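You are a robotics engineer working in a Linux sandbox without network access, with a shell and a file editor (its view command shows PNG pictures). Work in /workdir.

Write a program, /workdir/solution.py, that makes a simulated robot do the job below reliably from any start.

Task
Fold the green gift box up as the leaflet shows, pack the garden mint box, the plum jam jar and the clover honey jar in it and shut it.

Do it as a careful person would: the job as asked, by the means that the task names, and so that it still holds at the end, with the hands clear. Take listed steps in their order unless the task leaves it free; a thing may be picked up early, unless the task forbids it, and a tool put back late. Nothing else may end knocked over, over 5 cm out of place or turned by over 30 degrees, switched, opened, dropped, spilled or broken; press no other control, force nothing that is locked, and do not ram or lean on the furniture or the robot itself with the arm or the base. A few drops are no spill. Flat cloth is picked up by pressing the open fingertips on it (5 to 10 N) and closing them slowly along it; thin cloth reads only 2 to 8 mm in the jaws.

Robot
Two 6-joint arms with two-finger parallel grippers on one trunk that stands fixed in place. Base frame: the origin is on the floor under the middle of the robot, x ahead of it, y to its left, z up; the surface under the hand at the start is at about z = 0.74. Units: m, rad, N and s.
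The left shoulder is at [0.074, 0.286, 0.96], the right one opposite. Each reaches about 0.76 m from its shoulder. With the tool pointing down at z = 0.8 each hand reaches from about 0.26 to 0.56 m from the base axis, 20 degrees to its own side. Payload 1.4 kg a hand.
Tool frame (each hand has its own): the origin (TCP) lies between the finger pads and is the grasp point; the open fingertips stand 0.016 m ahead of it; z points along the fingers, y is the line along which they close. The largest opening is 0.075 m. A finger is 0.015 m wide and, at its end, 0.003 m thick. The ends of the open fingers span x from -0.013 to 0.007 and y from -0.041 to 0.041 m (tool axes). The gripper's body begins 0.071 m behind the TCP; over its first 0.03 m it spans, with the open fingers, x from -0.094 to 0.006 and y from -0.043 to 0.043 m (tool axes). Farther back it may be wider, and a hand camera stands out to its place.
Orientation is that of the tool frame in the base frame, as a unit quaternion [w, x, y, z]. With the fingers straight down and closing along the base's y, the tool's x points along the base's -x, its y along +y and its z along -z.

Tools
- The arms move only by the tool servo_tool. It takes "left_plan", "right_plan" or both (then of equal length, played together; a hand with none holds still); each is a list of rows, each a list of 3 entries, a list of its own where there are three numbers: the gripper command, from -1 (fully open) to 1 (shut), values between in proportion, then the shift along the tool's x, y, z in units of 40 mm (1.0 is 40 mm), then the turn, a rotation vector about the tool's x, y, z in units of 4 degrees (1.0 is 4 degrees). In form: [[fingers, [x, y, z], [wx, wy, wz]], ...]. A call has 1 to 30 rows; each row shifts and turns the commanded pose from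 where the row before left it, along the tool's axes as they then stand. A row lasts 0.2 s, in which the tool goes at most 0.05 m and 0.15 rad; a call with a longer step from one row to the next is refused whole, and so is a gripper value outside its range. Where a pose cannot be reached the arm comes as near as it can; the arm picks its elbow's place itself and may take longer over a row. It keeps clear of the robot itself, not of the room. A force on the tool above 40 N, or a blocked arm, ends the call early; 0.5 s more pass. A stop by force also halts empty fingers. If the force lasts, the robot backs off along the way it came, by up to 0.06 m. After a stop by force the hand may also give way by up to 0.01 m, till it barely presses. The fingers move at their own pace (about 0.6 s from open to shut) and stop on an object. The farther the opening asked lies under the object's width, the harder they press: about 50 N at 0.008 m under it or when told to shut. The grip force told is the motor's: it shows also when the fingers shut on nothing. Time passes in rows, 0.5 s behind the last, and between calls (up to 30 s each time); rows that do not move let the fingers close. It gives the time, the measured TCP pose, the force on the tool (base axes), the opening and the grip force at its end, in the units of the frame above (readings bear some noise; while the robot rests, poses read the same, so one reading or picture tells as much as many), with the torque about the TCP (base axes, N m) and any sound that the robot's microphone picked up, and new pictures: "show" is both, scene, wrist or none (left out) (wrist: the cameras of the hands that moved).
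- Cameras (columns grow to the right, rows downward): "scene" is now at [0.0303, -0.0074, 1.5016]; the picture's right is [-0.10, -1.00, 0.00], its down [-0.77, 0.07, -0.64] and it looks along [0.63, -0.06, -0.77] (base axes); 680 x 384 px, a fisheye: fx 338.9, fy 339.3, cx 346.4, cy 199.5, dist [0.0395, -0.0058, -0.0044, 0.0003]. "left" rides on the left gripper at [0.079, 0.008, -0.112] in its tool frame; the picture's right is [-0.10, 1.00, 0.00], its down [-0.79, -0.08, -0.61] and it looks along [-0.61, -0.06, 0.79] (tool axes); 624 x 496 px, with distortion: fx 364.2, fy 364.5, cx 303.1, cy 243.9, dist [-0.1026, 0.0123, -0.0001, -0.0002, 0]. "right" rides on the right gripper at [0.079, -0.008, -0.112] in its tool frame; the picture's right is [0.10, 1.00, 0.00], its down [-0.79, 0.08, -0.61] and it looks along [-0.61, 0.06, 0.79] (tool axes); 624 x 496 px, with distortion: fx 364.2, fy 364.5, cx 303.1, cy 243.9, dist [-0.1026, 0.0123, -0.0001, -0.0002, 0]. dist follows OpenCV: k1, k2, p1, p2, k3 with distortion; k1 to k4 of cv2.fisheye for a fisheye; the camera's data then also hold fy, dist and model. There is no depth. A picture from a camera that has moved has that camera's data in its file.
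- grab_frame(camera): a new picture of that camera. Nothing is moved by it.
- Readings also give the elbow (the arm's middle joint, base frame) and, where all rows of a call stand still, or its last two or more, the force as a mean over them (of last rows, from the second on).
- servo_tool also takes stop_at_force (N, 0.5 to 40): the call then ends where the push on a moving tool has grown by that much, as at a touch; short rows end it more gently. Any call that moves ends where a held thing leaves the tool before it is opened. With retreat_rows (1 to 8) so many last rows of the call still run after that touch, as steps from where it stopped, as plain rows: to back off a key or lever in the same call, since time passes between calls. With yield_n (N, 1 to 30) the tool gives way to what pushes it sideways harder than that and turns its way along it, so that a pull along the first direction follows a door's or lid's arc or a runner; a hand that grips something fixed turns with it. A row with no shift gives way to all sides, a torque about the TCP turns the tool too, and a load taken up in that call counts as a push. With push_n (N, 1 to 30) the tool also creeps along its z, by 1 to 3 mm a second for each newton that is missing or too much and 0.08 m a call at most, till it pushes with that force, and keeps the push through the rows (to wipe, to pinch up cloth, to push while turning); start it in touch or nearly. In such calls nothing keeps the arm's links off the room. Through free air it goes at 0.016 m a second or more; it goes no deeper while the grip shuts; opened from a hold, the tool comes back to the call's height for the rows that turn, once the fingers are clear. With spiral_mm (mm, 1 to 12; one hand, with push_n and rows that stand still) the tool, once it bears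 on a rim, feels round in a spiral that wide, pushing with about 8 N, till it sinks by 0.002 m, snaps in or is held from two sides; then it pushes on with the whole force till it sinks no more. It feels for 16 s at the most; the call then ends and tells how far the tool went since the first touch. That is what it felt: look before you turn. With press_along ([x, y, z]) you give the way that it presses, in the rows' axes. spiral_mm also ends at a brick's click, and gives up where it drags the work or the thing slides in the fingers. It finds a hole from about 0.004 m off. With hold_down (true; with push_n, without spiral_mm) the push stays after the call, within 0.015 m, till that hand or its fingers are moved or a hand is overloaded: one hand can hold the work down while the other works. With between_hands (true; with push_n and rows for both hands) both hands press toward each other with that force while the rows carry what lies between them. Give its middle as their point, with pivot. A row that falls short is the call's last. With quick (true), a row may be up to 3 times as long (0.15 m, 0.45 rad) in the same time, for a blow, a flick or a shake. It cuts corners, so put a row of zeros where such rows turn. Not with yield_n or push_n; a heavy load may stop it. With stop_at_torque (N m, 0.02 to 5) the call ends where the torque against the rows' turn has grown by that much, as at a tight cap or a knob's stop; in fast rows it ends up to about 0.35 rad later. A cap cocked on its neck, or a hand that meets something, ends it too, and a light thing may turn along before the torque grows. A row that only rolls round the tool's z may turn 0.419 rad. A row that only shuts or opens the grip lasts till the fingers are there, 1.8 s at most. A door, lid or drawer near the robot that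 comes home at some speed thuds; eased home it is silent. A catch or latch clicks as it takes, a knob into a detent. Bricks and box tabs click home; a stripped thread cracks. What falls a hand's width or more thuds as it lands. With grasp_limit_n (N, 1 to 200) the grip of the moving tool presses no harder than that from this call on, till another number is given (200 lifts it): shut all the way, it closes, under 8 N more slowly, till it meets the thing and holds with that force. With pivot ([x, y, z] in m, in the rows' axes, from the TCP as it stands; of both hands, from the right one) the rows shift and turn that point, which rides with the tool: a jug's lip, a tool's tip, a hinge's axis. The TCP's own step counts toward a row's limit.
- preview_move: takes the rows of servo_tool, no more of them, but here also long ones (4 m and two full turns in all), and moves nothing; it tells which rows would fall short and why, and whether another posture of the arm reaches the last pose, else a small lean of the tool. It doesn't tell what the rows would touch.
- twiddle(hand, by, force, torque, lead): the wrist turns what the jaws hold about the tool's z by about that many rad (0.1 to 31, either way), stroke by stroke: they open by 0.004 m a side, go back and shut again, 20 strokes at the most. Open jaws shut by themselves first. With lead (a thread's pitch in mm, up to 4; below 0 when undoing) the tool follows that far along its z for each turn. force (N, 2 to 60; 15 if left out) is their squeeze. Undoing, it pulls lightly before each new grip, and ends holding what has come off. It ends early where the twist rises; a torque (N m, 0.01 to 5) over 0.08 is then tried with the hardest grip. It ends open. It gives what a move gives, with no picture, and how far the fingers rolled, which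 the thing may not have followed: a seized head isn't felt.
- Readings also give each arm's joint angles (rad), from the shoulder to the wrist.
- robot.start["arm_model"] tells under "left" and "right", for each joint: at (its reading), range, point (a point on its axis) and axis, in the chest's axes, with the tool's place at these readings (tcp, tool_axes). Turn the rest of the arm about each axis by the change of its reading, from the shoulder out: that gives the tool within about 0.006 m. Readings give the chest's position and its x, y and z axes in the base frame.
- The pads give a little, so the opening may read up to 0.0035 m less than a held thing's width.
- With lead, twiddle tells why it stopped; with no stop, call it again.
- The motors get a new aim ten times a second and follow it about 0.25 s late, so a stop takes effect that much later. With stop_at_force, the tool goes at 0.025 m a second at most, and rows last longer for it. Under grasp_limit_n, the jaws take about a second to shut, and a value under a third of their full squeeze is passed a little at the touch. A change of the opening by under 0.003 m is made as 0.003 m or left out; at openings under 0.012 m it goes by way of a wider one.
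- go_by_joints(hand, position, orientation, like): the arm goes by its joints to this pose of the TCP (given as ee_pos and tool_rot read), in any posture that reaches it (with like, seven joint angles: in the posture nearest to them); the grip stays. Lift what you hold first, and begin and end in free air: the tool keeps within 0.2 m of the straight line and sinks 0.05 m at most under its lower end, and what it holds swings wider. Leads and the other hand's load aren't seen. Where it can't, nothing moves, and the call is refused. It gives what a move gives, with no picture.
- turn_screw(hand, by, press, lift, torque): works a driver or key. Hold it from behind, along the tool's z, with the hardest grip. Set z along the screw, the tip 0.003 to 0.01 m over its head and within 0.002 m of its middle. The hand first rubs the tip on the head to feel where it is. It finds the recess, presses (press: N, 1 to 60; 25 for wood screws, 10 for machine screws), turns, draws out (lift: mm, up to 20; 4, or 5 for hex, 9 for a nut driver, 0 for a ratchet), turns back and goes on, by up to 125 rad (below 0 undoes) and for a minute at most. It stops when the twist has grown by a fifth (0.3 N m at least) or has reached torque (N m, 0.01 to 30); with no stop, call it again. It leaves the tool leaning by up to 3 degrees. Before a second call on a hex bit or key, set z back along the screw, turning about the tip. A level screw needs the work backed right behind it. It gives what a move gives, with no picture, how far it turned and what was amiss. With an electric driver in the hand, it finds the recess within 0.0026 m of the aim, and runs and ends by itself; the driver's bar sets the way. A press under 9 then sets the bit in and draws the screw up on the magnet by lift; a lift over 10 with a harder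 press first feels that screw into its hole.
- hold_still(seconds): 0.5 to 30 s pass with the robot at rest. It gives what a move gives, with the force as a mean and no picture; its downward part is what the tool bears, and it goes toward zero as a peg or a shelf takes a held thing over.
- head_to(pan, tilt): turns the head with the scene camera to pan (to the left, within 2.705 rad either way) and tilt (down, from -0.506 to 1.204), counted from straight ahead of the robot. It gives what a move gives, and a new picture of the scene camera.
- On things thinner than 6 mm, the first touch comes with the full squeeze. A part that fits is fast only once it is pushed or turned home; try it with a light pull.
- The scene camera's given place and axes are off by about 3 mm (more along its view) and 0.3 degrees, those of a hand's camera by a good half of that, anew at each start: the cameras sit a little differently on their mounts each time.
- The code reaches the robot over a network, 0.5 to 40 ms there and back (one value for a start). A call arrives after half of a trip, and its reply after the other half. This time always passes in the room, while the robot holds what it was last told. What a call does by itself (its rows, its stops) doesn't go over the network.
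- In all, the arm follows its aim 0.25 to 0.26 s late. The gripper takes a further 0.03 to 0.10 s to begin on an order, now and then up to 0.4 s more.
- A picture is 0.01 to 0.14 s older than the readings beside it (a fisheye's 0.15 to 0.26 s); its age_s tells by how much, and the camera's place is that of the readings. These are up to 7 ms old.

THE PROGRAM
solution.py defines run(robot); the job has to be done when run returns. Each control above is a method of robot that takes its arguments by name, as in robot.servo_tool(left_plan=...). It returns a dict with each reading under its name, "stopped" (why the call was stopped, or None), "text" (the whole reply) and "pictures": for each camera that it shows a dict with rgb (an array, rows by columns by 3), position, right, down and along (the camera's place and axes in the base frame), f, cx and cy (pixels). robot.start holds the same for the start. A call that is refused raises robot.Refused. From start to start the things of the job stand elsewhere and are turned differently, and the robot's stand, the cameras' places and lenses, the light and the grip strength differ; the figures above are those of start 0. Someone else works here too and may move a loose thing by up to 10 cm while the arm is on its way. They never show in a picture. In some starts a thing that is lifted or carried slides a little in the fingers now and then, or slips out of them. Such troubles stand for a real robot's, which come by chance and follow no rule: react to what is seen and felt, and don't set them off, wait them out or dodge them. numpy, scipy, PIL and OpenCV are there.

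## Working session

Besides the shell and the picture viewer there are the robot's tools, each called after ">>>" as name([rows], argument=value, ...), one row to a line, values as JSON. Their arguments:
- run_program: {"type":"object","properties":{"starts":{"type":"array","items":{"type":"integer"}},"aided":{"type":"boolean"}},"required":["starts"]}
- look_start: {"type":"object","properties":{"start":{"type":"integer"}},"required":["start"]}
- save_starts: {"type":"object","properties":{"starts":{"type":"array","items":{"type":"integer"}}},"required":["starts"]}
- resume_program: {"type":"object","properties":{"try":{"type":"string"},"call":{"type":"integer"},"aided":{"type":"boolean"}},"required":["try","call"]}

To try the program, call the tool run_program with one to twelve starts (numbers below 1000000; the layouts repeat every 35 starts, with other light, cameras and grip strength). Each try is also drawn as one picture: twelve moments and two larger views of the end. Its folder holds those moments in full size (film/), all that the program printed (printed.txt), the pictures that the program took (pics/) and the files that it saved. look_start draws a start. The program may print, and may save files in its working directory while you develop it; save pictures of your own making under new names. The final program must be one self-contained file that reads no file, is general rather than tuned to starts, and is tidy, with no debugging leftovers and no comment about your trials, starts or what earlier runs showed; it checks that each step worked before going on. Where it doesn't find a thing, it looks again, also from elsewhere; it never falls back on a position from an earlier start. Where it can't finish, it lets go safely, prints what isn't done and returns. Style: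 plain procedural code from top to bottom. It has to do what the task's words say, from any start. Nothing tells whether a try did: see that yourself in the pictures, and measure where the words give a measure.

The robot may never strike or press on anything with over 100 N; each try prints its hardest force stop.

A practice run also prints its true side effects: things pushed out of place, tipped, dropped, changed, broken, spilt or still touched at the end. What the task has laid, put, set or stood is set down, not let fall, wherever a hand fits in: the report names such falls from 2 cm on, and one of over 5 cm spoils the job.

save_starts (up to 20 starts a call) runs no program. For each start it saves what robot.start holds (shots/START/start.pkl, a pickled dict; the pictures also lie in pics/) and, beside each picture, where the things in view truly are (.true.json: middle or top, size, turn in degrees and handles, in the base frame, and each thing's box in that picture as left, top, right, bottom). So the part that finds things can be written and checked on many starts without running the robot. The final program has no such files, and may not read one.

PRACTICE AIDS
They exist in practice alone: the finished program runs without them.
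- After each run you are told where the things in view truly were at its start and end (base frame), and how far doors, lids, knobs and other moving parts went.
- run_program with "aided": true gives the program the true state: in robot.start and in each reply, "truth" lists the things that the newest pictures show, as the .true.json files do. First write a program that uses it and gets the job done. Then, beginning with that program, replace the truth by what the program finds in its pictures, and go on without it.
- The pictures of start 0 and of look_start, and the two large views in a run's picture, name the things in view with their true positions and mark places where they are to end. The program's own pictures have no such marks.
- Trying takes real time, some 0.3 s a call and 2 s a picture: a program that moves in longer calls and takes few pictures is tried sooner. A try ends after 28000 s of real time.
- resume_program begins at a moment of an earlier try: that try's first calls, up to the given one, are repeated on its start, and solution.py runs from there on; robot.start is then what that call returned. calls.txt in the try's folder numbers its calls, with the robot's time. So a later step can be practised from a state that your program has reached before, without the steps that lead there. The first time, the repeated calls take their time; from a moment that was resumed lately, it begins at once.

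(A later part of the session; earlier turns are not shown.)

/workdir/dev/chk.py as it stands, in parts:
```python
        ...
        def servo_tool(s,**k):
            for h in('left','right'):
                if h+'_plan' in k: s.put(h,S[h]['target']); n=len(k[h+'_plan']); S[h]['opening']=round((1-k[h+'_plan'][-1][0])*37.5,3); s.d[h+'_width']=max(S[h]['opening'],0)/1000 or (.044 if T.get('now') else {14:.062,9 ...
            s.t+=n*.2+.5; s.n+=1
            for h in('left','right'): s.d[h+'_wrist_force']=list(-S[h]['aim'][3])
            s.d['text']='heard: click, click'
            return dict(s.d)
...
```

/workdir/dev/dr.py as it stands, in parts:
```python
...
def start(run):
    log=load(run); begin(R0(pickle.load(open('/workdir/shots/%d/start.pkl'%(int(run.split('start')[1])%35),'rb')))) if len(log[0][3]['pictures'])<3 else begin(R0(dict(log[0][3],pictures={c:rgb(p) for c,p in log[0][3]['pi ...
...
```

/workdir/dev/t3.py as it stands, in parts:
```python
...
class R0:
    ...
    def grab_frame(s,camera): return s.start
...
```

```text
truly, at the end (base frame, m): green gift box middle [0.421, 0.171, 0.741], turned -87.0 degrees; garden mint box middle [0.426, 0.129, 0.756], turned 2.0 degrees; clover honey jar middle [0.41, 0.21, 0.762], turned 77.0 degrees; green gift box left wall top middle [0.416, 0.266, 0.805], turned to 88.4 degrees (shut 90.0, open 0.0); green gift box left outer wall middle [0.416, 0.27, 0.773], turned to 89.6 degrees (shut 90.0, open 0.0); green gift box left lid wing middle [0.417, 0.256, 0.779], turned to 95.1 degrees (shut 90.0, open 0.0); green gift box lid middle [0.421, 0.171, 0.802], turned to 91.1 degrees (shut 90.0, open 0.0); green gift box front wall middle [0.361, 0.168, 0.773], turned to 89.2 degrees (shut 90.0, open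 0.0); green gift box tuck flap middle [0.364, 0.168, 0.772], turned to 88.5 degrees (shut 90.0, open 0.0); green gift box back wall middle [0.479, 0.174, 0.773], turned to 91.2 degrees (shut 90.0, open 0.0); preserves tray middle [0.572, -0.24, 0.745], turned 80.0 degrees; green gift box right wall top middle [0.425, 0.076, 0.805], turned to 87.1 degrees (shut 90.0, open 0.0); green gift box right outer wall middle [0.426, 0.073, 0.773], turned to 89.6 degrees (shut 90.0, open 0.0)
truly, parts that move: green gift box front wall turns from 90 (shut) to 0 (open) degrees: 0 at the start, 0 to 147.3 on the way, 89.2 at the end; green gift box left front ear turns from 90 (shut) to 0 (open) degrees: -0 at the start, -28.2 to 153.7 on the way, 89.5 at the end; green gift box right front ear turns from 90 (shut) to 0 (open) degrees: -0 at the start, -28.2 to 155.8 on the way, 89.5 at the end; green gift box left outer wall turns from 90 (shut) to 0 (open) degrees: -0 at the start, -0.1 to 90.5 on the way, 89.6 at the end; green gift box right outer wall turns from 90 (shut) to 0 (open) degrees: -0 at the start, -0.1 to 90.4 on the way, 89.6 at the end; green gift box back wall turns from 90 (shut) to 0 (open) degrees: -0 at the start, -0.2 to 91.2 on the way, 91.2 at the end; green gift box left wall top turns from 90 (shut) to 0 (open) degrees: 0 at the start, -1.6 to 90.3 on the way, 88.4 at the end; green gift box right wall top turns from 90 (shut) to 0 (open) degrees: 0 at the start, -1.4 to 89.9 on the way, 87.1 at the end
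The box is folded, packed and shut.

start 114: the program ran to its end; ended at 1276 s after 1058 calls; force stops 0; side effects: none; picture: runs/104_start114/film.png
truly, at the start (base frame, m): green gift box middle [0.368, 0.17, 0.741], turned -68.0 degrees; garden mint box middle [0.272, -0.137, 0.758], turned 74.0 degrees; green gift box inside top [0.372, 0.171, 0.743], turned -68.0 degrees; plum jam jar middle [0.432, -0.182, 0.764], turned 74.0 degrees; clover honey jar middle [0.352, -0.16, 0.764], turned 74.0 degrees; green gift box front wall middle [0.284, 0.136, 0.741], turned to 0.0 degrees (shut 90.0, open 0.0); green gift box right front ear middle [0.331, 0.024, 0.741], turned to -0.0 degrees (shut 90.0, open 0.0); green gift box right outer wall middle [0.417, 0.049, 0.741], turned to -0.0 degrees (shut 90.0, open 0.0); green gift box right wall top middle [0.43, 0.017, 0.741], turned to 0.0 degrees (shut 90.0, open 0.0); green gift box left front ear middle [0.24, 0.249, 0.741], turned to -0.0 degrees (shut 90.0, open 0.0); green gift box back wall middle [0.452, 0.204, 0.741], turned to -0.0 degrees (shut 90.0, open 0.0); green gift box right inner wall middle [0.443, -0.015, 0.741], turned to 0.0 degrees (shut 90.0, open 0.0); green gift box right back ear middle [0.496, 0.091, 0.741], turned to 0.0 degrees (shut 90.0, open 0.0); green gift box left outer wall middle [0.319, 0.29, 0.741], turned to -0.0 degrees (shut 90.0, open 0.0); green gift box left wall top middle [0.306, 0.323, 0.741], turned to 0.0 degrees (shut 90.0, open 0.0); green gift box left back ear middle [0.405, 0.316, 0.741], turned to 0.0 degrees (shut 90.0, open 0.0)
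truly, at the end (base frame, m): green gift box middle [0.409, 0.169, 0.741], turned -87.0 degrees; garden mint box middle [0.415, 0.126, 0.756], turned 1.0 degrees; clover honey jar middle [0.4, 0.212, 0.762], turned 46.0 degrees; green gift box left wall top middle [0.404, 0.264, 0.805], turned to 87.9 degrees (shut 90.0, open 0.0); green gift box left outer wall middle [0.404, 0.268, 0.773], turned to 89.6 degrees (shut 90.0, open 0.0); green gift box left lid wing middle [0.405, 0.256, 0.779], turned to 89.9 degrees (shut 90.0, open 0.0); green gift box lid middle [0.409, 0.169, 0.802], turned to 91.1 degrees (shut 90.0, open 0.0); green gift box front wall middle [0.349, 0.166, 0.773], turned to 89.2 degrees (shut 90.0, open 0.0); green gift box back wall middle [0.467, 0.172, 0.773], turned to 91.2 degrees (shut 90.0, open 0.0); preserves tray middle [0.352, -0.167, 0.745], turned 75.0 degrees; green gift box right wall top middle [0.413, 0.074, 0.805], turned to 86.7 degrees (shut 90.0, open 0.0)
truly, parts that move: green gift box front wall turns from 90 (shut) to 0 (open) degrees: 0 at the start, 0 to 145.4 on the way, 89.2 at the end; green gift box right front ear turns from 90 (shut) to 0 (open) degrees: -0 at the start, -24.6 to 153.1 on the way, 89.5 at the end; green gift box right outer wall turns from 90 (shut) to 0 (open) degrees: -0 at the start, -0 to 90.4 on the way, 89.6 at the end; green gift box right wall top turns from 90 (shut) to 0 (open) degrees: 0 at the start, -0.5 to 89.6 on the way, 86.7 at the end; green gift box left front ear turns from 90 (shut) to 0 (open) degrees: -0 at the start, -24.6 to 154.9 on the way, 89.5 at the end; green gift box back wall turns from 90 (shut) to 0 (open) degrees: -0 at the start, -0.2 to 91.2 on the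 way, 91.2 at the end; green gift box right inner wall turns from 90 (shut) to 0 (open) degrees: 0 at the start, 0 to 139.9 on the way, 92.6 at the end; green gift box right back ear turns from 90 (shut) to 0 (open) degrees: 0 at the start, 0 to 150 on the way, 89.5 at the end
The box is folded, packed and shut.

start 130: the program ran to its end; ended at 1311 s after 1059 calls; force stops 0; side effects: none; picture: runs/104_start130/film.png
truly, at the start (base frame, m): green gift box middle [0.469, 0.09, 0.741], turned -106.0 degrees; garden mint box middle [0.591, -0.337, 0.758], turned -124.0 degrees; green gift box inside top [0.472, 0.088, 0.743], turned -106.0 degrees; plum jam jar middle [0.453, -0.245, 0.764], turned -124.0 degrees; clover honey jar middle [0.522, -0.291, 0.764], turned -124.0 degrees; green gift box right front ear middle [0.349, -0.002, 0.741], turned to -0.0 degrees (shut 90.0, open 0.0); green gift box front wall middle [0.382, 0.115, 0.741], turned to 0.0 degrees (shut 90.0, open 0.0); green gift box right outer wall middle [0.432, -0.035, 0.741], turned to -0.0 degrees (shut 90.0, open 0.0); green gift box right wall top middle [0.422, -0.069, 0.741], turned to 0.0 degrees (shut 90.0, open 0.0); green gift box right inner wall middle [0.413, -0.102, 0.741], turned to 0.0 degrees (shut 90.0, open 0.0); green gift box left front ear middle [0.417, 0.231, 0.741], turned to -0.0 degrees (shut 90.0, open 0.0); green gift box right back ear middle [0.52, -0.052, 0.741], turned to 0.0 degrees (shut 90.0, open 0.0); green gift box back wall middle [0.556, 0.064, 0.741], turned to -0.0 degrees (shut 90.0, open 0.0); green gift box left outer wall middle [0.505, 0.214, 0.741], turned to -0.0 degrees (shut 90.0, open 0.0); green gift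 box left wall top middle [0.515, 0.248, 0.741], turned to 0.0 degrees (shut 90.0, open 0.0); green gift box right lid wing middle [0.611, -0.067, 0.741], turned to 0.0 degrees (shut 90.0, open 0.0)
truly, at the end (base frame, m): green gift box middle [0.407, 0.17, 0.741], turned -88.0 degrees; garden mint box middle [0.421, 0.131, 0.756], turned -177.0 degrees; clover honey jar middle [0.397, 0.21, 0.762], turned -119.0 degrees; green gift box left wall top middle [0.404, 0.265, 0.805], turned to 87.4 degrees (shut 90.0, open 0.0); green gift box left outer wall middle [0.404, 0.269, 0.773], turned to 89.6 degrees (shut 90.0, open 0.0); green gift box left lid wing middle [0.405, 0.257, 0.779], turned to 89.1 degrees (shut 90.0, open 0.0); green gift box left inner wall middle [0.404, 0.261, 0.774], turned to 91.9 degrees (shut 90.0, open 0.0); preserves tray middle [0.519, -0.302, 0.745], turned -125.0 degrees; green gift box lid middle [0.408, 0.17, 0.802], turned to 91.4 degrees (shut 90.0, open 0.0); green gift box front wall middle [0.348, 0.168, 0.773], turned to 89.4 degrees (shut 90.0, open 0.0); green gift box tuck flap middle [0.351, 0.168, 0.772], turned to 88.2 degrees (shut 90.0, open 0.0); green gift box back wall middle [0.466, 0.172, 0.773], turned to 90.9 degrees (shut 90.0, open 0.0); green gift box right wall top middle [0.411, 0.075, 0.805], turned to 84.9 degrees (shut 90.0, open 0.0); green gift box right inner wall middle [0.41, 0.079, 0.774], turned to 94.4 degrees (shut 90.0, open 0.0)
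truly, parts that move: green gift box right front ear turns from 90 (shut) to 0 (open) degrees: -0 at the start, -52.3 to 157.5 on the way, 89.5 at the end; green gift box front wall turns from 90 (shut) to 0 (open) degrees: 0 at the start, 0 to 153.2 on the way, 89.4 at the end; green gift box right outer wall turns from 90 (shut) to 0 (open) degrees: -0 at the start, -0.1 to 90.4 on the way, 89.6 at the end; green gift box right wall top turns from 90 (shut) to 0 (open) degrees: 0 at the start, -1.5 to 89.7 on the way, 84.9 at the end; green gift box right inner wall turns from 90 (shut) to 0 (open) degrees: 0 at the start, -0.1 to 140.5 on the way, 94.4 at the end; green gift box left front ear turns from 90 (shut) to 0 (open) degrees: -0 at the start, -52.3 to 155.2 on the way, 89.5 at the end; green gift box right back ear turns from 90 (shut) to 0 (open) degrees: 0 at the start, 0 to 149.7 on the way, 89.5 at the end; green gift box back wall turns from 90 (shut) to 0 (open) degrees: -0 at the start, -0.2 to 91.2 on the way, 90.9 at the end
The box is folded, packed and shut.

start 132: the program ran to its end; ended at 1354 s after 1138 calls; force stops 0; side effects: none; picture: runs/104_start132/film.png
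truly, at the start (base frame, m): green gift box middle [0.443, 0.182, 0.741], turned -52.0 degrees; garden mint box middle [0.504, -0.175, 0.758], turned -123.0 degrees; green gift box inside top [0.446, 0.184, 0.743], turned -52.0 degrees; plum jam jar middle [0.365, -0.084, 0.764], turned -123.0 degrees; clover honey jar middle [0.435, -0.13, 0.764], turned -123.0 degrees; green gift box left front ear middle [0.298, 0.222, 0.741], turned to -0.0 degrees (shut 90.0, open 0.0); green gift box left outer wall middle [0.363, 0.284, 0.741], turned to -0.0 degrees (shut 90.0, open 0.0); green gift box front wall middle [0.372, 0.126, 0.741], turned to 0.0 degrees (shut 90.0, open 0.0); green gift box left wall top middle [0.341, 0.311, 0.741], turned to 0.0 degrees (shut 90.0, open 0.0); green gift box left inner wall middle [0.32, 0.338, 0.741], turned to 0.0 degrees (shut 90.0, open 0.0); green gift box left back ear middle [0.438, 0.332, 0.741], turned to 0.0 degrees (shut 90.0, open 0.0); green gift box back wall middle [0.514, 0.238, 0.741], turned to -0.0 degrees (shut 90.0, open 0.0); green gift box right front ear middle [0.448, 0.031, 0.741], turned to -0.0 degrees (shut 90.0, open 0.0); green gift box right outer wall middle [0.523, 0.08, 0.741], turned to -0.0 degrees (shut 90.0, open 0.0); green gift box left lid wing middle [0.516, 0.38, 0.741], turned to 0.0 degrees (shut 90.0, open 0.0); green gift box right back ear middle [0.588, 0.142, 0.741], turned to 0.0 degrees (shut 90.0, open 0.0)
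truly, at the end (base frame, m): green gift box middle [0.42, 0.178, 0.741], turned -85.0 degrees; garden mint box middle [0.432, 0.137, 0.756], turned -175.0 degrees; clover honey jar middle [0.404, 0.214, 0.762], turned -128.0 degrees; green gift box left wall top middle [0.411, 0.273, 0.805], turned to 87.9 degrees (shut 90.0, open 0.0); green gift box left outer wall middle [0.411, 0.276, 0.773], turned to 89.6 degrees (shut 90.0, open 0.0); green gift box left lid wing middle [0.412, 0.265, 0.779], turned to 89.1 degrees (shut 90.0, open 0.0); green gift box lid middle [0.42, 0.178, 0.802], turned to 91.1 degrees (shut 90.0, open 0.0); green gift box front wall middle [0.361, 0.172, 0.773], turned to 89.2 degrees (shut 90.0, open 0.0); green gift box tuck flap middle [0.364, 0.173, 0.772], turned to 88.5 degrees (shut 90.0, open 0.0); preserves tray middle [0.438, -0.141, 0.745], turned -125.0 degrees; green gift box right wall top middle [0.428, 0.083, 0.805], turned to 86.8 degrees (shut 90.0, open 0.0); green gift box right inner wall middle [0.428, 0.087, 0.774], turned to 92.5 degrees (shut 90.0, open 0.0); green gift box right outer wall middle [0.429, 0.08, 0.773], turned to 89.6 degrees (shut 90.0, open 0.0)
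truly, parts that move: green gift box left front ear turns from 90 (shut) to 0 (open) degrees: -0 at the start, -39.3 to 153.8 on the way, 89.5 at the end; green gift box left outer wall turns from 90 (shut) to 0 (open) degrees: -0 at the start, -0 to 90.5 on the way, 89.6 at the end; green gift box front wall turns from 90 (shut) to 0 (open) degrees: 0 at the start, 0 to 149.7 on the way, 89.2 at the end; green gift box left wall top turns from 90 (shut) to 0 (open) degrees: 0 at the start, -1.8 to 91 on the way, 87.9 at the end; green gift box left inner wall turns from 90 (shut) to 0 (open) degrees: 0 at the start, 0 to 139 on the way, 91.4 at the end; green gift box left back ear turns from 90 (shut) to 0 (open) degrees: 0 at the start, 0 to 148.9 on the way, 89.5 at the end; green gift box back wall turns from 90 (shut) to 0 (open) degrees: -0 at the start, -0.1 to 91.2 on the way, 91.2 at the end; green gift box right front ear turns from 90 (shut) to 0 (open) degrees: -0 at the start, -39.3 to 158.9 on the way, 89.5 at the end
The box is folded, packed and shut.

start 137: the program ran to its end; ended at 1256 s after 1083 calls; force stops 0; side effects: none; picture: runs/104_start137/film.png
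truly, at the start (base frame, m): green gift box middle [0.348, 0.337, 0.741], turned -153.0 degrees; garden mint box middle [0.532, -0.131, 0.758], turned -123.0 degrees; green gift box inside top [0.349, 0.334, 0.743], turned -153.0 degrees; plum jam jar middle [0.393, -0.039, 0.764], turned -123.0 degrees; clover honey jar middle [0.462, -0.085, 0.764], turned -123.0 degrees; green gift box right outer wall middle [0.232, 0.278, 0.741], turned to -0.0 degrees (shut 90.0, open 0.0); green gift box right back ear middle [0.281, 0.203, 0.741], turned to 0.0 degrees (shut 90.0, open 0.0); green gift box right wall top middle [0.201, 0.262, 0.741], turned to -0.0 degrees (shut 90.0, open 0.0); green gift box back wall middle [0.389, 0.257, 0.741], turned to -0.0 degrees (shut 90.0, open 0.0); green gift box right front ear middle [0.199, 0.361, 0.741], turned to -0.0 degrees (shut 90.0, open 0.0); green gift box right inner wall middle [0.17, 0.247, 0.741], turned to -0.0 degrees (shut 90.0, open 0.0); green gift box front wall middle [0.307, 0.418, 0.741], turned to 0.0 degrees (shut 90.0, open 0.0); green gift box right lid wing middle [0.332, 0.127, 0.741], turned to 0.0 degrees (shut 90.0, open 0.0); green gift box lid middle [0.43, 0.178, 0.741], turned to -0.0 degrees (shut 90.0, open 0.0); green gift box left outer wall middle [0.463, 0.397, 0.741], turned to -0.0 degrees (shut 90.0, open 0.0); green gift box left back ear middle [0.496, 0.313, 0.741], turned to 0.0 degrees (shut 90.0, open 0.0)
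truly, at the end (base frame, m): green gift box middle [0.421, 0.167, 0.741], turned -86.0 degrees; garden mint box middle [0.427, 0.123, 0.756], turned -177.0 degrees; clover honey jar middle [0.406, 0.202, 0.762], turned -129.0 degrees; green gift box left wall top middle [0.415, 0.262, 0.805], turned to 87.6 degrees (shut 90.0, open 0.0); green gift box left outer wall middle [0.414, 0.266, 0.773], turned to 89.6 degrees (shut 90.0, open 0.0); green gift box left lid wing middle [0.416, 0.251, 0.779], turned to 96.8 degrees (shut 90.0, open 0.0); green gift box lid middle [0.421, 0.167, 0.802], turned to 91.1 degrees (shut 90.0, open 0.0); green gift box front wall middle [0.361, 0.163, 0.773], turned to 89.2 degrees (shut 90.0, open 0.0); green gift box tuck flap middle [0.364, 0.164, 0.772], turned to 88.5 degrees (shut 90.0, open 0.0); green gift box right wall top middle [0.426, 0.072, 0.805], turned to 85.7 degrees (shut 90.0, open 0.0)
truly, parts that move: green gift box right outer wall turns from 90 (shut) to 0 (open) degrees: -0 at the start, -0.1 to 90.4 on the way, 89.6 at the end; green gift box right back ear turns from 90 (shut) to 0 (open) degrees: 0 at the start, 0 to 149.4 on the way, 89.5 at the end; green gift box right wall top turns from 90 (shut) to 0 (open) degrees: -0 at the start, -0.5 to 88.7 on the way, 85.7 at the end; green gift box back wall turns from 90 (shut) to 0 (open) degrees: -0 at the start, -0.2 to 91.2 on the way, 91.2 at the end; green gift box right front ear turns from 90 (shut) to 0 (open) degrees: -0 at the start, -39 to 155.9 on the way, 89.5 at the end; green gift box right inner wall turns from 90 (shut) to 0 (open) degrees: -0 at the start, -0 to 139.1 on the way, 93.6 at the end; green gift box front wall turns from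 90 (shut) to 0 (open) degrees: 0 at the start, 0 to 149.7 on the way, 89.2 at the end; green gift box right lid wing turns from 90 (shut) to 0 (open) degrees: 0 at the start, -4.3 to 172 on the way, 102.5 at the end
The box is folded, packed and shut.
```

```bash
cd /workdir/runs/104_start110 && ls && awk '{print $4,$5,$6,$7}' calls.txt | sort | uniq -c && sed -n '440,640p' calls.txt | awk '{printf "%s:%s%s ", $1,substr($4,1,1),($2-p>0.5? sprintf("%.1f",$2-p):""); p=$2}'; echo; grep -h -E '^!' ../10[01]_*/out.txt | sed -E 's/#[0-9]+ //' | sort | uniq -c | sort -rn | cut -c1-150 | head -20
```

```text
calls.txt
film
film.png
pics
printed.txt
solution.py
      2 go_by_joints   
    181 grab_frame   
      2 head_to   
      7 hold_still   
    405 preview_move   
    770 servo_tool   
440:s529.1 441:p 442:s0.9 443:p 444:s0.9 445:p 446:s0.9 447:p 448:s1.5 449:s0.9 450:s1.0 451:s0.9 452:h10.5 453:s0.7 454:p 455:s2.3 456:g 457:g 458:s2.1 459:s1.5 460:s1.7 461:s1.5 462:s1.7 463:g 464:g 465:s1.6 466:s0.9 467:s3.1 468:p 469:s1.2 470:g 471:s2.1 472:p 473:s1.3 474:g 475:p 476:s1.8 477:p 478:s1.1 479:s3.1 480:s0.9 481:s0.9 482:h8.5 483:s2.5 484:g 485:g 486:s1.6 487:p 488:s1.1 489:s1.3 490:s1.8 491:s1.7 492:p 493:s1.7 494:g 495:g 496:s1.6 497:s0.9 498:s3.1 499:p 500:s1.3 501:g 502:p 503:s2.1 504:p 505:s1.3 506:g 507:p 508:s1.8 509:p 510:s1.1 511:s3.1 512:s0.9 513:s0.9 514:h8.5 515:s2.5 516:g 517:g 518:s1.7 519:g 520:p 521:s3.1 522:s1.4 523:g 524:s1.2 525:s1.3 526:s1.7 527:s1.9 528:s1.7 529:g 530:g 531:s1.5 532:s0.9 533:s1.6 534:s2.1 535:s3.7 536:g 537:g 538:s1.4 539:s0.9 540:s1.3 541:s0.9 542:s0.9 543:s0.9 544:s2.6 545:s0.9 546:s0.9 547:s1.9 548:s1.9 549:s0.9 550:s5.1 551:s0.9 552:s0.9 553:s0.9 554:s2.7 555:g 556:s1.2 557:s1.4 558:s0.9 559:s0.9 560:s1.0 561:s2.0 562:s1.7 563:g 564:s1.2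 565:s1.9 566:s1.7 567:s0.9 568:s0.9 569:s0.9 570:s0.9 571:g 572:s1.8 573:s0.9 574:s1.1 575:s0.9 576:g 577:s2.8 578:g 579:g 580:s1.6 581:s0.9 582:s0.9 583:s0.9 584:s2.5 585:s1.1 586:s0.9 587:s0.9 588:s1.7 589:p 590:s4.5 591:h2.5 592:p 593:s2.2 594:s1.1 595:s1.9 596:g 597:g 598:s1.6 599:s1.2 600:s0.9 601:s0.9 602:p 603:s3.7 604:g 605:s2.0 606:s0.9 607:s0.9 608:s0.9 609:g 610:p 611:s2.5 612:g 613:p 614:s2.1 615:s1.1 616:p 617:s1.7 618:p 619:s1.3 620:p 621:s2.1 622:p 623:s2.1 624:p 625:s3.7 626:p 627:s1.9 628:p 629:s1.9 630:p 631:s1.9 632:p 633:s1.7 634:p 635:s1.1 636:p 637:s3.1 638:p 639:s2.6 640:p 
     22 ! clamp:1 heard: click, click
      2 ! pinch:29 STOP stopped in row 2 (right hand): the held thing left the tool; the commanded pose is now the measured one
      2 ! pinch:29 STOP stopped in row 2 (left hand): the held thing left the tool; the commanded pose is now the measured one
      1 ! pinch:29 STOP stopped in row 2 (left hand): the force on the tool passed its limit at 40 N (the readings are from after the 
      1 ! drag_blank:33 left hand out of reach, approached as far as the arm can: row 1 (row 1: the arm would meet the robot's body; short by 0.006 m 
      1 ! drag_blank:31 left hand out of reach, approached as far as the arm can: row 1 (row 1: the arm would meet the robot's body; short by 0.003 m 
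      1 ! bring:1 STOP stopped in row 5 (right hand): the held thing left the tool; the commanded pose is now the measured one
```

View /workdir/runs/104_start110/film.png

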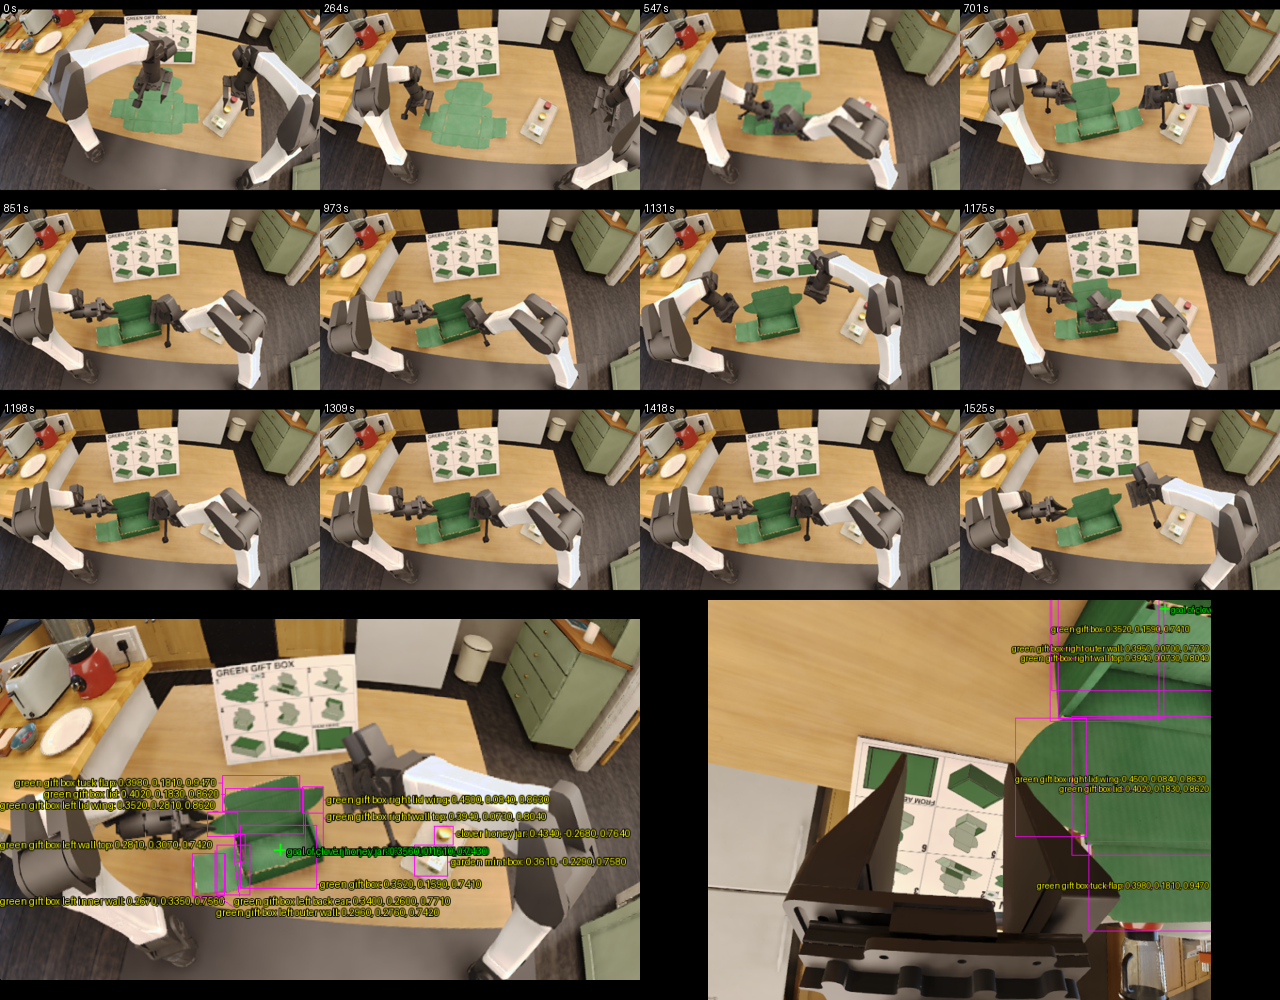

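```bash
cd /workdir/dev && ./mk right && cat >> ../solution.py <<'E'
def truth(*cams): pass
E
sed -n '612,760p' ../runs/104_start110/calls.txt | grep -v preview | awk '{printf "%s:%s%s ", $1,substr($4,1,1),($2-p>0.5? sprintf("%.1f",$2-p):""); p=$2}'
```

```text
612:g740.0 614:s2.2 615:s1.1 617:s1.7 619:s1.3 621:s2.1 623:s2.1 625:s3.7 627:s2.0 629:s1.9 631:s1.9 633:s1.7 635:s1.1 637:s3.1 639:s2.6 641:s2.3 643:s2.1 645:s2.1 647:s1.7 649:s3.7 651:s2.3 653:s1.9 655:s2.4 657:s1.7 659:s1.1 661:s3.1 663:s2.5 665:s2.5 667:s2.1 669:s2.2 671:s1.7 673:s3.7 675:s2.3 677:s2.1 679:s2.3 681:s1.3 683:s1.2 685:s3.1 687:s2.3 689:s4.9 691:s2.3 692:s1.0 693:s1.1 694:s1.5 695:s1.3 697:s1.1 699:s0.9 701:s2.7 702:g 703:g 705:s6.3 707:s1.3 709:s0.9 711:s0.9 713:s0.9 715:s2.0 716:g 718:s1.2 719:s0.9 720:s0.9 721:s0.9 722:g 724:s2.4 725:g 727:s2.0 729:s1.1 731:s1.7 733:s1.4 735:s2.1 737:s1.7 739:s3.7 741:s2.0 743:s1.9 745:s1.9 747:s1.7 749:s1.1 751:s3.1 753:s2.5 755:s2.4 757:s2.1 759:s2.1 
```

>>> run_program(starts=[110], aided=true)

```text
start 110: the program ran to its end; ended at 783 s after 648 calls; force stops 0; side effects: none; picture: runs/105_start110/film.png
truly, at the start (base frame, m): green gift box middle [0.359, 0.138, 0.741], turned -82.0 degrees; garden mint box middle [0.359, -0.195, 0.758], turned 62.0 degrees; green gift box inside top [0.363, 0.138, 0.743], turned -82.0 degrees; plum jam jar middle [0.505, -0.274, 0.764], turned 62.0 degrees; clover honey jar middle [0.432, -0.234, 0.764], turned 62.0 degrees; green gift box front wall middle [0.27, 0.125, 0.741], turned to 0.0 degrees (shut 90.0, open 0.0); preserves tray middle [0.43, -0.233, 0.745], turned 62.0 degrees; green gift box right front ear middle [0.288, 0.005, 0.741], turned to -0.0 degrees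 (shut 90.0, open 0.0); green gift box left front ear middle [0.253, 0.245, 0.741], turned to -0.0 degrees (shut 90.0, open 0.0); green gift box right outer wall middle [0.378, 0.009, 0.741], turned to -0.0 degrees (shut 90.0, open 0.0); green gift box back wall middle [0.449, 0.151, 0.741], turned to -0.0 degrees (shut 90.0, open 0.0); green gift box left outer wall middle [0.34, 0.266, 0.741], turned to -0.0 degrees (shut 90.0, open 0.0); green gift box right inner wall middle [0.388, -0.06, 0.741], turned to 0.0 degrees (shut 90.0, open 0.0); green gift box right wall top middle [0.383, -0.026, 0.741], turned to 0.0 degrees (shut 90.0, open 0.0); green gift box left wall top middle [0.335, 0.301, 0.741], turned to 0.0 degrees (shut 90.0, open 0.0); green gift box right back ear middle [0.465, 0.03, 0.741], turned to 0.0 degrees (shut 90.0, open 0.0)
truly, at the end (base frame, m): green gift box middle [0.34, 0.151, 0.741], turned -67.0 degrees; garden mint box middle [0.361, -0.229, 0.758], turned 62.0 degrees; green gift box inside top [0.343, 0.152, 0.743], turned -67.0 degrees; plum jam jar middle [0.508, -0.307, 0.764], turned 62.0 degrees; clover honey jar middle [0.435, -0.268, 0.764], turned 62.0 degrees; green gift box right lid wing middle [0.435, 0.071, 0.863], turned to -1.3 degrees (shut 90.0, open 0.0); green gift box left lid wing middle [0.347, 0.274, 0.863], turned to 3.9 degrees (shut 90.0, open 0.0); green gift box left inner wall middle [0.264, 0.331, 0.756], turned to 25.8 degrees (shut 90.0, open 0.0); green gift box right wall top middle [0.377, 0.063, 0.805], turned to 89.1 degrees (shut 90.0, open 0.0); green gift box left wall top middle [0.276, 0.303, 0.742], turned to -0.2 degrees (shut 90.0, open 0.0); green gift box right back ear middle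 [0.406, 0.076, 0.771], turned to 89.5 degrees (shut 90.0, open 0.0); green gift box right outer wall middle [0.378, 0.06, 0.773], turned to 89.6 degrees (shut 90.0, open 0.0); green gift box left back ear middle [0.332, 0.252, 0.771], turned to 86.5 degrees (shut 90.0, open 0.0); green gift box right inner wall middle [0.375, 0.067, 0.774], turned to 90.3 degrees (shut 90.0, open 0.0); green gift box left outer wall middle [0.289, 0.271, 0.742], turned to 0.4 degrees (shut 90.0, open 0.0); green gift box left front ear middle [0.27, 0.228, 0.773], turned to 82.6 degrees (shut 90.0, open 0.0)
truly, parts that move: green gift box front wall turns from 90 (shut) to 0 (open) degrees: 0 at the start, 0 to 147.4 on the way, 88 at the end; green gift box right front ear turns from 90 (shut) to 0 (open) degrees: -0 at the start, -28.7 to 155.5 on the way, 89.5 at the end; green gift box left front ear turns from 90 (shut) to 0 (open) degrees: -0 at the start, -28.7 to 154.7 on the way, 82.6 at the end; green gift box right outer wall turns from 90 (shut) to 0 (open) degrees: -0 at the start, -0 to 90.4 on the way, 89.6 at the end; green gift box back wall turns from 90 (shut) to 0 (open) degrees: -0 at the start, -0.2 to 91.2 on the way, 90.8 at the end; green gift box left outer wall turns from 90 (shut) to 0 (open) degrees: -0 at the start, -0.1 to 0.8 on the way, 0.4 at the end; green gift box right inner wall turns from 90 (shut) to 0 (open) degrees: 0 at the start, 0 to 140.7 on the way, 90.3 at the end; green gift box right wall top turns from 90 (shut) to 0 (open) degrees: 0 at the start, -1 to 90.2 on the way, 89.1 at the end
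```

```bash
cd /workdir/dev && grep -E "roll_side|latch_side|clamp|hold_lid" ../runs/105_start110/out.txt | sed -E 's/  +/ /g' | cut -c1-170; echo; for d in ../runs/09[6-9]_* ../runs/10[01]_*; do awk '/latch_side:[0-9]+ [0-9]/ && /^L/{s=substr($2,2)} /heard/{printf "%d ", substr($2,2)-s}' $d/out.txt; echo -n "| "; done
```

```text
 m #568 hold_lid:2 l [-75. 84.4 123.4] err [-1. -3. -2.] F [ 3. -1. 2.] w 2.4 29.8
 m #569 hold_lid:3 settled l [-74.1 86.6 123.7] err [-0. -1. -2.] F [ 0. -1. -0.] w 2.4 29.2
 m #597 roll_side:7 r [199.3 26.3 79.8] err [0. 1. 1.] F [ 0. 0. -2.] w 60.3 0.0
 m #598 roll_side:8 settled r [198.9 24.2 78.3] err [-0. -1. -0.] F [-0. 2. -1.] w 60.3 0.1
 m #600 roll_side:11 r [76.3 21.6 65.4] err [-4. -3. -4.] F [ 2. -2. 3.] w 60.3 0.2
L #601 roll_side:12 352 167 -69 err -1 4 1 231/0 ro 92(46) ri 85(71) | F=86 rfe=90 lfe=83 ro=46 B=65 ri=71 rt=15 rbe=92 li=26 lbe=87 lw=3 lid=11
 m #602 hold_lid:2 l [-76.6 39.5 128.1] err [-2. 5. 1.] F [-1. 3. 5.] w 2.7 30.5
 m #605 hold_lid:3 settled l [-75.5 37.2 127.9] err [-1. 3. 1.] F [-5. 1. 10.] w 2.7 30.6
L #606 roll_side:16 354 169 -66 err -0 5 1 222/2 B 87(90) lid 16(12) | F=86 rfe=90 lfe=83 ro=46 B=90 ri=76 rt=13 rbe=90 li=26 lbe=87 lw=-2 lid=12 tuck=-2
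 m #608 roll_side:17 r [86. 23. 31.5] err [ 5. -1. -5.] F [ 4. -3. 3.] w 29.1 4.1
L #609 latch_side:4 357 166 -66 err -0 4 0 188/3 | F=86 rfe=90 lfe=83 ro=46 B=90 ri=141 rt=10 rbe=90 li=26 lbe=87 lw=-6 lid=12 rw=-4
 m #611 clamp:1 r [97.9 20.7 33.4] err [ 3. -4. -6.] F [-2. 2. -3.] w 8.1 39.6
 m #612 clamp:1 r [96.4 21. 34.4] err [ 1. -3. -5.] F [-1. 1. -2.] w 34.2 0.1
 m #614 clamp:1 r [94.8 20.7 21.4] err [-0. -4. -0.] F [ 1. -5. 10.] w 34.5 0.9
 m #614 latch_side:10 bear 6 r [94.8 20.7 21.4] err [-0. -4. -0.] F [ 1. -5. 10.] w 34.5 0.9
 m #616 clamp:1 r [94.3 20.5 22. ] err [-1. -4. 1.] F [ 1. -4. 8.] w 34.2 0.7
 m #618 latch_side:14 r [92.3 19.8 16.8] err [-3. -5. -5.] F [-1. -3. 18.] w 33.9 0.1
 m #620 latch_side:14 r [92.6 13.8 5.6] err [ -2. -11. -16.] F [-0. -5. 29.] w 34.2 0.2
 m #620 latch_side:14 bear 32 r [92.6 13.8 5.6] err [ -2. -11. -16.] F [-0. -5. 29.] w 34.2 0.2
 m #622 clamp:1 r [91.9 13.5 5.7] err [ -3. -11. -16.] F [-0. -4. 28.] w 34.2 0.1
 m #624 clamp:1 r [92.4 22.8 20.9] err [-3. -2. -0.] F [-0. -4. 4.] w 34.2 0.1
 m #626 clamp:1 r [97.1 22.7 22.3] err [ 2. -2. 1.] F [ 3. -5. 7.] w 8.7 54.1
 m #628 clamp:1 r [97.3 18.4 14.6] err [ 2. -6. -7.] F [ 2. -5. 24.] w 8.7 54.2
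 m #630 latch_side:19 r [99.1 14.5 7.2] err [ 4. -10. -14.] F [ 1. -4. 29.] w 8.7 54.0
 m #630 latch_side:19 bear 32 r [99.1 14.5 7.2] err [ 4. -10. -14.] F [ 1. -4. 29.] w 8.7 54.0
! #632 clamp:1 heard: click, click
 m #632 clamp:1 r [99.7 14.2 6.2] err [ 5. -10. -15.] F [ 0. -5. 28.] w 9.3 13.0
 m #634 clamp:1 r [99. 13.9 5.6] err [ 4. -11. -16.] F [ 1. -6. 28.] w 9.3 6.5
 m #636 clamp:1 r [96.3 14.2 5. ] err [ 1. -10. -16.] F [ 0. -4. 28.] w 16.5 0.0
 m #638 latch_side:24 r [98.6 15.7 23.4] err [ 3. -9. -10.] F [-0. -0. -2.] w 25.2 0.1
 m #640 latch_side:26 r [191.3 -4.7 108.6] err [ 1. 2. -0.] F [-1. 4. 0.] w 30.3 0.1

21 32 | 24 32 | 23 25 | 21 22 | 21 30 | 19 31 | | | | 21 34 | 21 29 | 21 30 | 21 25 | 23 30 | 21 27 | 24 29 | 22 33 | 22 25 | 22 31 | 19 28 | 
```

```bash
cd /workdir && cat > solution.py <<'E'
def run(robot):
    print([l[:90] for l in robot.start['text'].split('\n')][:3], [l for l in robot.start['text'].split('\n') if 'lick' in l])
    def t():
        r = robot.grab_frame(camera='scene')
        print([l for l in r['text'].split('\n') if 'lick' in l], [(x['name'][15:], x['now']) for x in r['truth'] if 'right' in x['name'] and 'wall' in x['name']])
    t()
    r = robot.hold_still(seconds=2)
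    print([l for l in r['text'].split('\n') if 'lick' in l], r['right_width'], r['right_gripper_force'], r['right_wrist_force'])
    r = robot.grab_frame(camera='right')
    print([(x['name'][15:], x['now']) for x in r['truth'] if 'right' in x['name'] and 'wall' in x['name']])
    r = robot.grab_frame(camera='left')
    print([(x['name'][15:], x['now']) for x in r['truth'] if 'right' in x['name'] and 'wall' in x['name']])
E
```

```text
(no output)
```

>>> resume_program(try="104_start110", call=636, aided=true)

```text
start 110: the program ran to its end; ended at 765 s after 4 calls; force stops 0; side effects: gift box lid is still touched; gift box left dust is still touched; gift box right side is still touched; gift box right inner is still touched; gift box right roll is still touched; picture: runs/106_start110/film.png
truly, at the start (base frame, m): green gift box middle [0.359, 0.138, 0.741], turned -82.0 degrees; garden mint box middle [0.359, -0.195, 0.758], turned 62.0 degrees; green gift box inside top [0.363, 0.138, 0.743], turned -82.0 degrees; plum jam jar middle [0.505, -0.274, 0.764], turned 62.0 degrees; clover honey jar middle [0.432, -0.234, 0.764], turned 62.0 degrees; green gift box front wall middle [0.27, 0.125, 0.741], turned to 0.0 degrees (shut 90.0, open 0.0); preserves tray middle [0.43, -0.233, 0.745], turned 62.0 degrees; green gift box right front ear middle [0.288, 0.005, 0.741], turned to -0.0 degrees (shut 90.0, open 0.0); green gift box left front ear middle [0.253, 0.245, 0.741], turned to -0.0 degrees (shut 90.0, open 0.0); green gift box right outer wall middle [0.378, 0.009, 0.741], turned to -0.0 degrees (shut 90.0, open 0.0); green gift box back wall middle [0.449, 0.151, 0.741], turned to -0.0 degrees (shut 90.0, open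 0.0); green gift box left outer wall middle [0.34, 0.266, 0.741], turned to -0.0 degrees (shut 90.0, open 0.0); green gift box right inner wall middle [0.388, -0.06, 0.741], turned to 0.0 degrees (shut 90.0, open 0.0); green gift box right wall top middle [0.383, -0.026, 0.741], turned to 0.0 degrees (shut 90.0, open 0.0); green gift box left wall top middle [0.335, 0.301, 0.741], turned to 0.0 degrees (shut 90.0, open 0.0); green gift box right back ear middle [0.465, 0.03, 0.741], turned to 0.0 degrees (shut 90.0, open 0.0)
truly, at the end (base frame, m): green gift box middle [0.349, 0.163, 0.741], turned -68.0 degrees; green gift box inside top [0.352, 0.165, 0.743], turned -68.0 degrees; green gift box left lid wing middle [0.35, 0.283, 0.862], turned to -1.8 degrees (shut 90.0, open 0.0); green gift box right outer wall middle [0.386, 0.072, 0.773], turned to 89.7 degrees (shut 90.0, open 0.0); green gift box right inner wall middle [0.384, 0.078, 0.775], turned to 100.0 degrees (shut 90.0, open 0.0); green gift box right wall top middle [0.385, 0.075, 0.805], turned to 80.4 degrees (shut 90.0, open 0.0); green gift box right front ear middle [0.353, 0.062, 0.773], turned to 89.5 degrees (shut 90.0, open 0.0); green gift box lid middle [0.391, 0.181, 0.861], turned to 10.4 degrees (shut 90.0, open 0.0); green gift box right lid wing middle [0.433, 0.079, 0.862], turned to -1.1 degrees (shut 90.0, open 0.0); green gift box back wall middle [0.403, 0.185, 0.773], turned to 91.2 degrees (shut 90.0, open 0.0); green gift box left back ear middle [0.342, 0.264, 0.771], turned to 87.5 degrees (shut 90.0, open 0.0); green gift box tuck flap middle [0.376, 0.174, 0.944], turned to -1.4 degrees (shut 90.0, open 0.0); green gift box front wall middle [0.293, 0.14, 0.773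], turned to 87.6 degrees (shut 90.0, open 0.0); green gift box left front ear middle [0.28, 0.241, 0.773], turned to 82.2 degrees (shut 90.0, open 0.0); green gift box left outer wall middle [0.299, 0.283, 0.742], turned to 0.1 degrees (shut 90.0, open 0.0); green gift box left wall top middle [0.286, 0.316, 0.742], turned to -0.2 degrees (shut 90.0, open 0.0)
truly, parts that move: green gift box front wall turns from 90 (shut) to 0 (open) degrees: 0 at the start, 0 to 147 on the way, 87.6 at the end; green gift box right front ear turns from 90 (shut) to 0 (open) degrees: -0 at the start, -27.9 to 154.9 on the way, 89.5 at the end; green gift box left front ear turns from 90 (shut) to 0 (open) degrees: -0 at the start, -27.9 to 154.5 on the way, 82.2 at the end; green gift box right outer wall turns from 90 (shut) to 0 (open) degrees: -0 at the start, -0.1 to 90.5 on the way, 89.7 at the end; green gift box back wall turns from 90 (shut) to 0 (open) degrees: -0 at the start, -0.2 to 91.2 on the way, 91.2 at the end; green gift box left outer wall turns from 90 (shut) to 0 (open) degrees: -0 at the start, -0.1 to 0.7 on the way, 0.1 at the end; green gift box right inner wall turns from 90 (shut) to 0 (open) degrees: 0 at the start, 0 to 140.6 on the way, 100 at the end; green gift box right wall top turns from 90 (shut) to 0 (open) degrees: 0 at the start, -0.8 to 89.9 on the way, 80.4 at the end
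['every row is in reach'] []
[] [('right outer wall', 89.7), ('right inner wall', 100.2), ('right wall top', 80.2)]
[] 0.009 13.8 [-3.3, -2.4, 29.0]
[('right outer wall', 89.7), ('right inner wall', 100.0), ('right wall top', 80.4)]
[('right outer wall', 89.7), ('right inner wall', 100.0), ('right wall top', 80.4)]
```

```bash
cd /workdir && cat > solution.py <<'E'
import time
def run(robot):
    def show(n, r):
        print(n, [l[:100] for l in r['text'].split('\n') if 'lick' in l or 'heard' in l], r.get('right_width'), r.get('right_gripper_force'), [x['now'] for x in r.get('truth', []) if 'right wall top' in x['name']])
    show('a', robot.servo_tool(right_plan=[[1, [0, 0, 0], [0, 0, 0]]], grasp_limit_n=5))
    show('g', robot.grab_frame(camera='scene'))
    time.sleep(4)
    show('p', robot.preview_move(right_plan=[[1, [0, 0, 0], [0, 0, 0]]]))
    show('g', robot.grab_frame(camera='scene'))
    show('h', robot.hold_still(seconds=0.5))
    show('b', robot.servo_tool(right_plan=[[1 - 16 / 37.5, [0, 0, 0], [0, 0, 0]]] * 9, grasp_limit_n=30))
    show('g', robot.grab_frame(camera='scene'))
E
```

```text
(no output)
```

>>> resume_program(try="104_start110", call=636, aided=true)

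```text
start 110: the program ran to its end; ended at 771 s after 7 calls; force stops 0; side effects: gift box lid is still touched; gift box left dust is still touched; gift box right side is still touched; gift box right roll is still touched; picture: runs/107_start110/film.png
truly, at the start (base frame, m): green gift box middle [0.359, 0.138, 0.741], turned -82.0 degrees; garden mint box middle [0.359, -0.195, 0.758], turned 62.0 degrees; green gift box inside top [0.363, 0.138, 0.743], turned -82.0 degrees; plum jam jar middle [0.505, -0.274, 0.764], turned 62.0 degrees; clover honey jar middle [0.432, -0.234, 0.764], turned 62.0 degrees; green gift box front wall middle [0.27, 0.125, 0.741], turned to 0.0 degrees (shut 90.0, open 0.0); preserves tray middle [0.43, -0.233, 0.745], turned 62.0 degrees; green gift box right front ear middle [0.288, 0.005, 0.741], turned to -0.0 degrees (shut 90.0, open 0.0); green gift box left front ear middle [0.253, 0.245, 0.741], turned to -0.0 degrees (shut 90.0, open 0.0); green gift box right outer wall middle [0.378, 0.009, 0.741], turned to -0.0 degrees (shut 90.0, open 0.0); green gift box back wall middle [0.449, 0.151, 0.741], turned to -0.0 degrees (shut 90.0, open 0.0); green gift box left outer wall middle [0.34, 0.266, 0.741], turned to -0.0 degrees (shut 90.0, open 0.0); green gift box right inner wall middle [0.388, -0.06, 0.741], turned to 0.0 degrees (shut 90.0, open 0.0); green gift box right wall top middle [0.383, -0.026, 0.741], turned to 0.0 degrees (shut 90.0, open 0.0); green gift box left wall top middle [0.335, 0.301, 0.741], turned to 0.0 degrees (shut 90.0, open 0.0); green gift box right back ear middle [0.465, 0.03, 0.741], turned to 0.0 degrees (shut 90.0, open 0.0)
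truly, at the end (base frame, m): green gift box middle [0.349, 0.162, 0.741], turned -67.0 degrees; green gift box inside top [0.352, 0.164, 0.743], turned -67.0 degrees; green gift box left lid wing middle [0.35, 0.282, 0.862], turned to -2.6 degrees (shut 90.0, open 0.0); green gift box right inner wall middle [0.384, 0.078, 0.773], turned to 90.3 degrees (shut 90.0, open 0.0); green gift box right outer wall middle [0.387, 0.072, 0.773], turned to 89.8 degrees (shut 90.0, open 0.0); green gift box right wall top middle [0.385, 0.075, 0.805], turned to 89.9 degrees (shut 90.0, open 0.0); green gift box right front ear middle [0.354, 0.062, 0.773], turned to 89.6 degrees (shut 90.0, open 0.0); green gift box lid middle [0.391, 0.18, 0.861], turned to 10.1 degrees (shut 90.0, open 0.0); green gift box right lid wing middle [0.434, 0.079, 0.862], turned to -1.1 degrees (shut 90.0, open 0.0); green gift box back wall middle [0.402, 0.185, 0.773], turned to 91.2 degrees (shut 90.0, open 0.0); green gift box left back ear middle [0.341, 0.263, 0.771], turned to 87.5 degrees (shut 90.0, open 0.0); green gift box tuck flap middle [0.377, 0.174, 0.945], turned to -1.4 degrees (shut 90.0, open 0.0); green gift box front wall middle [0.293, 0.139, 0.773], turned to 88.0 degrees (shut 90.0, open 0.0); green gift box left front ear middle [0.279, 0.24, 0.773], turned to 82.2 degrees (shut 90.0, open 0.0); green gift box left outer wall middle [0.299, 0.282, 0.742], turned to 0.1 degrees (shut 90.0, open 0.0); green gift box left wall top middle [0.285, 0.315, 0.742], turned to -0.2 degrees (shut 90.0, open 0.0)
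truly, parts that move: green gift box front wall turns from 90 (shut) to 0 (open) degrees: 0 at the start, 0 to 88 on the way, 88 at the end; green gift box right front ear turns from 90 (shut) to 0 (open) degrees: -0 at the start, -0 to 89.6 on the way, 89.6 at the end; green gift box left front ear turns from 90 (shut) to 0 (open) degrees: -0 at the start, -0 to 82.2 on the way, 82.2 at the end; green gift box right outer wall turns from 90 (shut) to 0 (open) degrees: -0 at the start, -0 to 89.8 on the way, 89.8 at the end; green gift box back wall turns from 90 (shut) to 0 (open) degrees: -0 at the start, -0 to 91.2 on the way, 91.2 at the end; green gift box left outer wall turns from 90 (shut) to 0 (open) degrees: -0 at the start, -0 to 0.1 on the way, 0.1 at the end; green gift box right inner wall turns from 90 (shut) to 0 (open) degrees: 0 at the start, 0 to 100.2 on the way, 90.3 at the end; green gift box right wall top turns from 90 (shut) to 0 (open) degrees: 0 at the start, 0 to 89.9 on the way, 89.9 at the end
a [] 0.0093 6.4 [80.4]
g [] None None [80.4]
p [] None None [82.0]
g [] None None [82.0]
h [] 0.0093 6.0 [82.4]
b [] 0.0165 0.5 [89.9]
g [] None None [89.9]
```

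```bash
cd /workdir && cat > solution.py <<'E'
def run(robot):
    def show(n, r):
        g = robot.grab_frame(camera='scene')
        print(n, [l[:100] for l in r['text'].split('\n') if 'lick' in l or 'heard' in l], r.get('right_width'), r.get('right_gripper_force'), [x['now'] for x in g.get('truth', []) if 'right wall top' in x['name']])
    show('start', robot.start)
    for f in (45, 35, 28, 22, 17, 12, 5):
        show(f, robot.servo_tool(right_plan=[[1, [0, 0, 0], [0, 0, 0]]] * 4, grasp_limit_n=f))
    show('b', robot.servo_tool(right_plan=[[1 - 16 / 37.5, [0, 0, 0], [0, 0, 0]]] * 9, grasp_limit_n=30))
E
```

```text
(no output)
```

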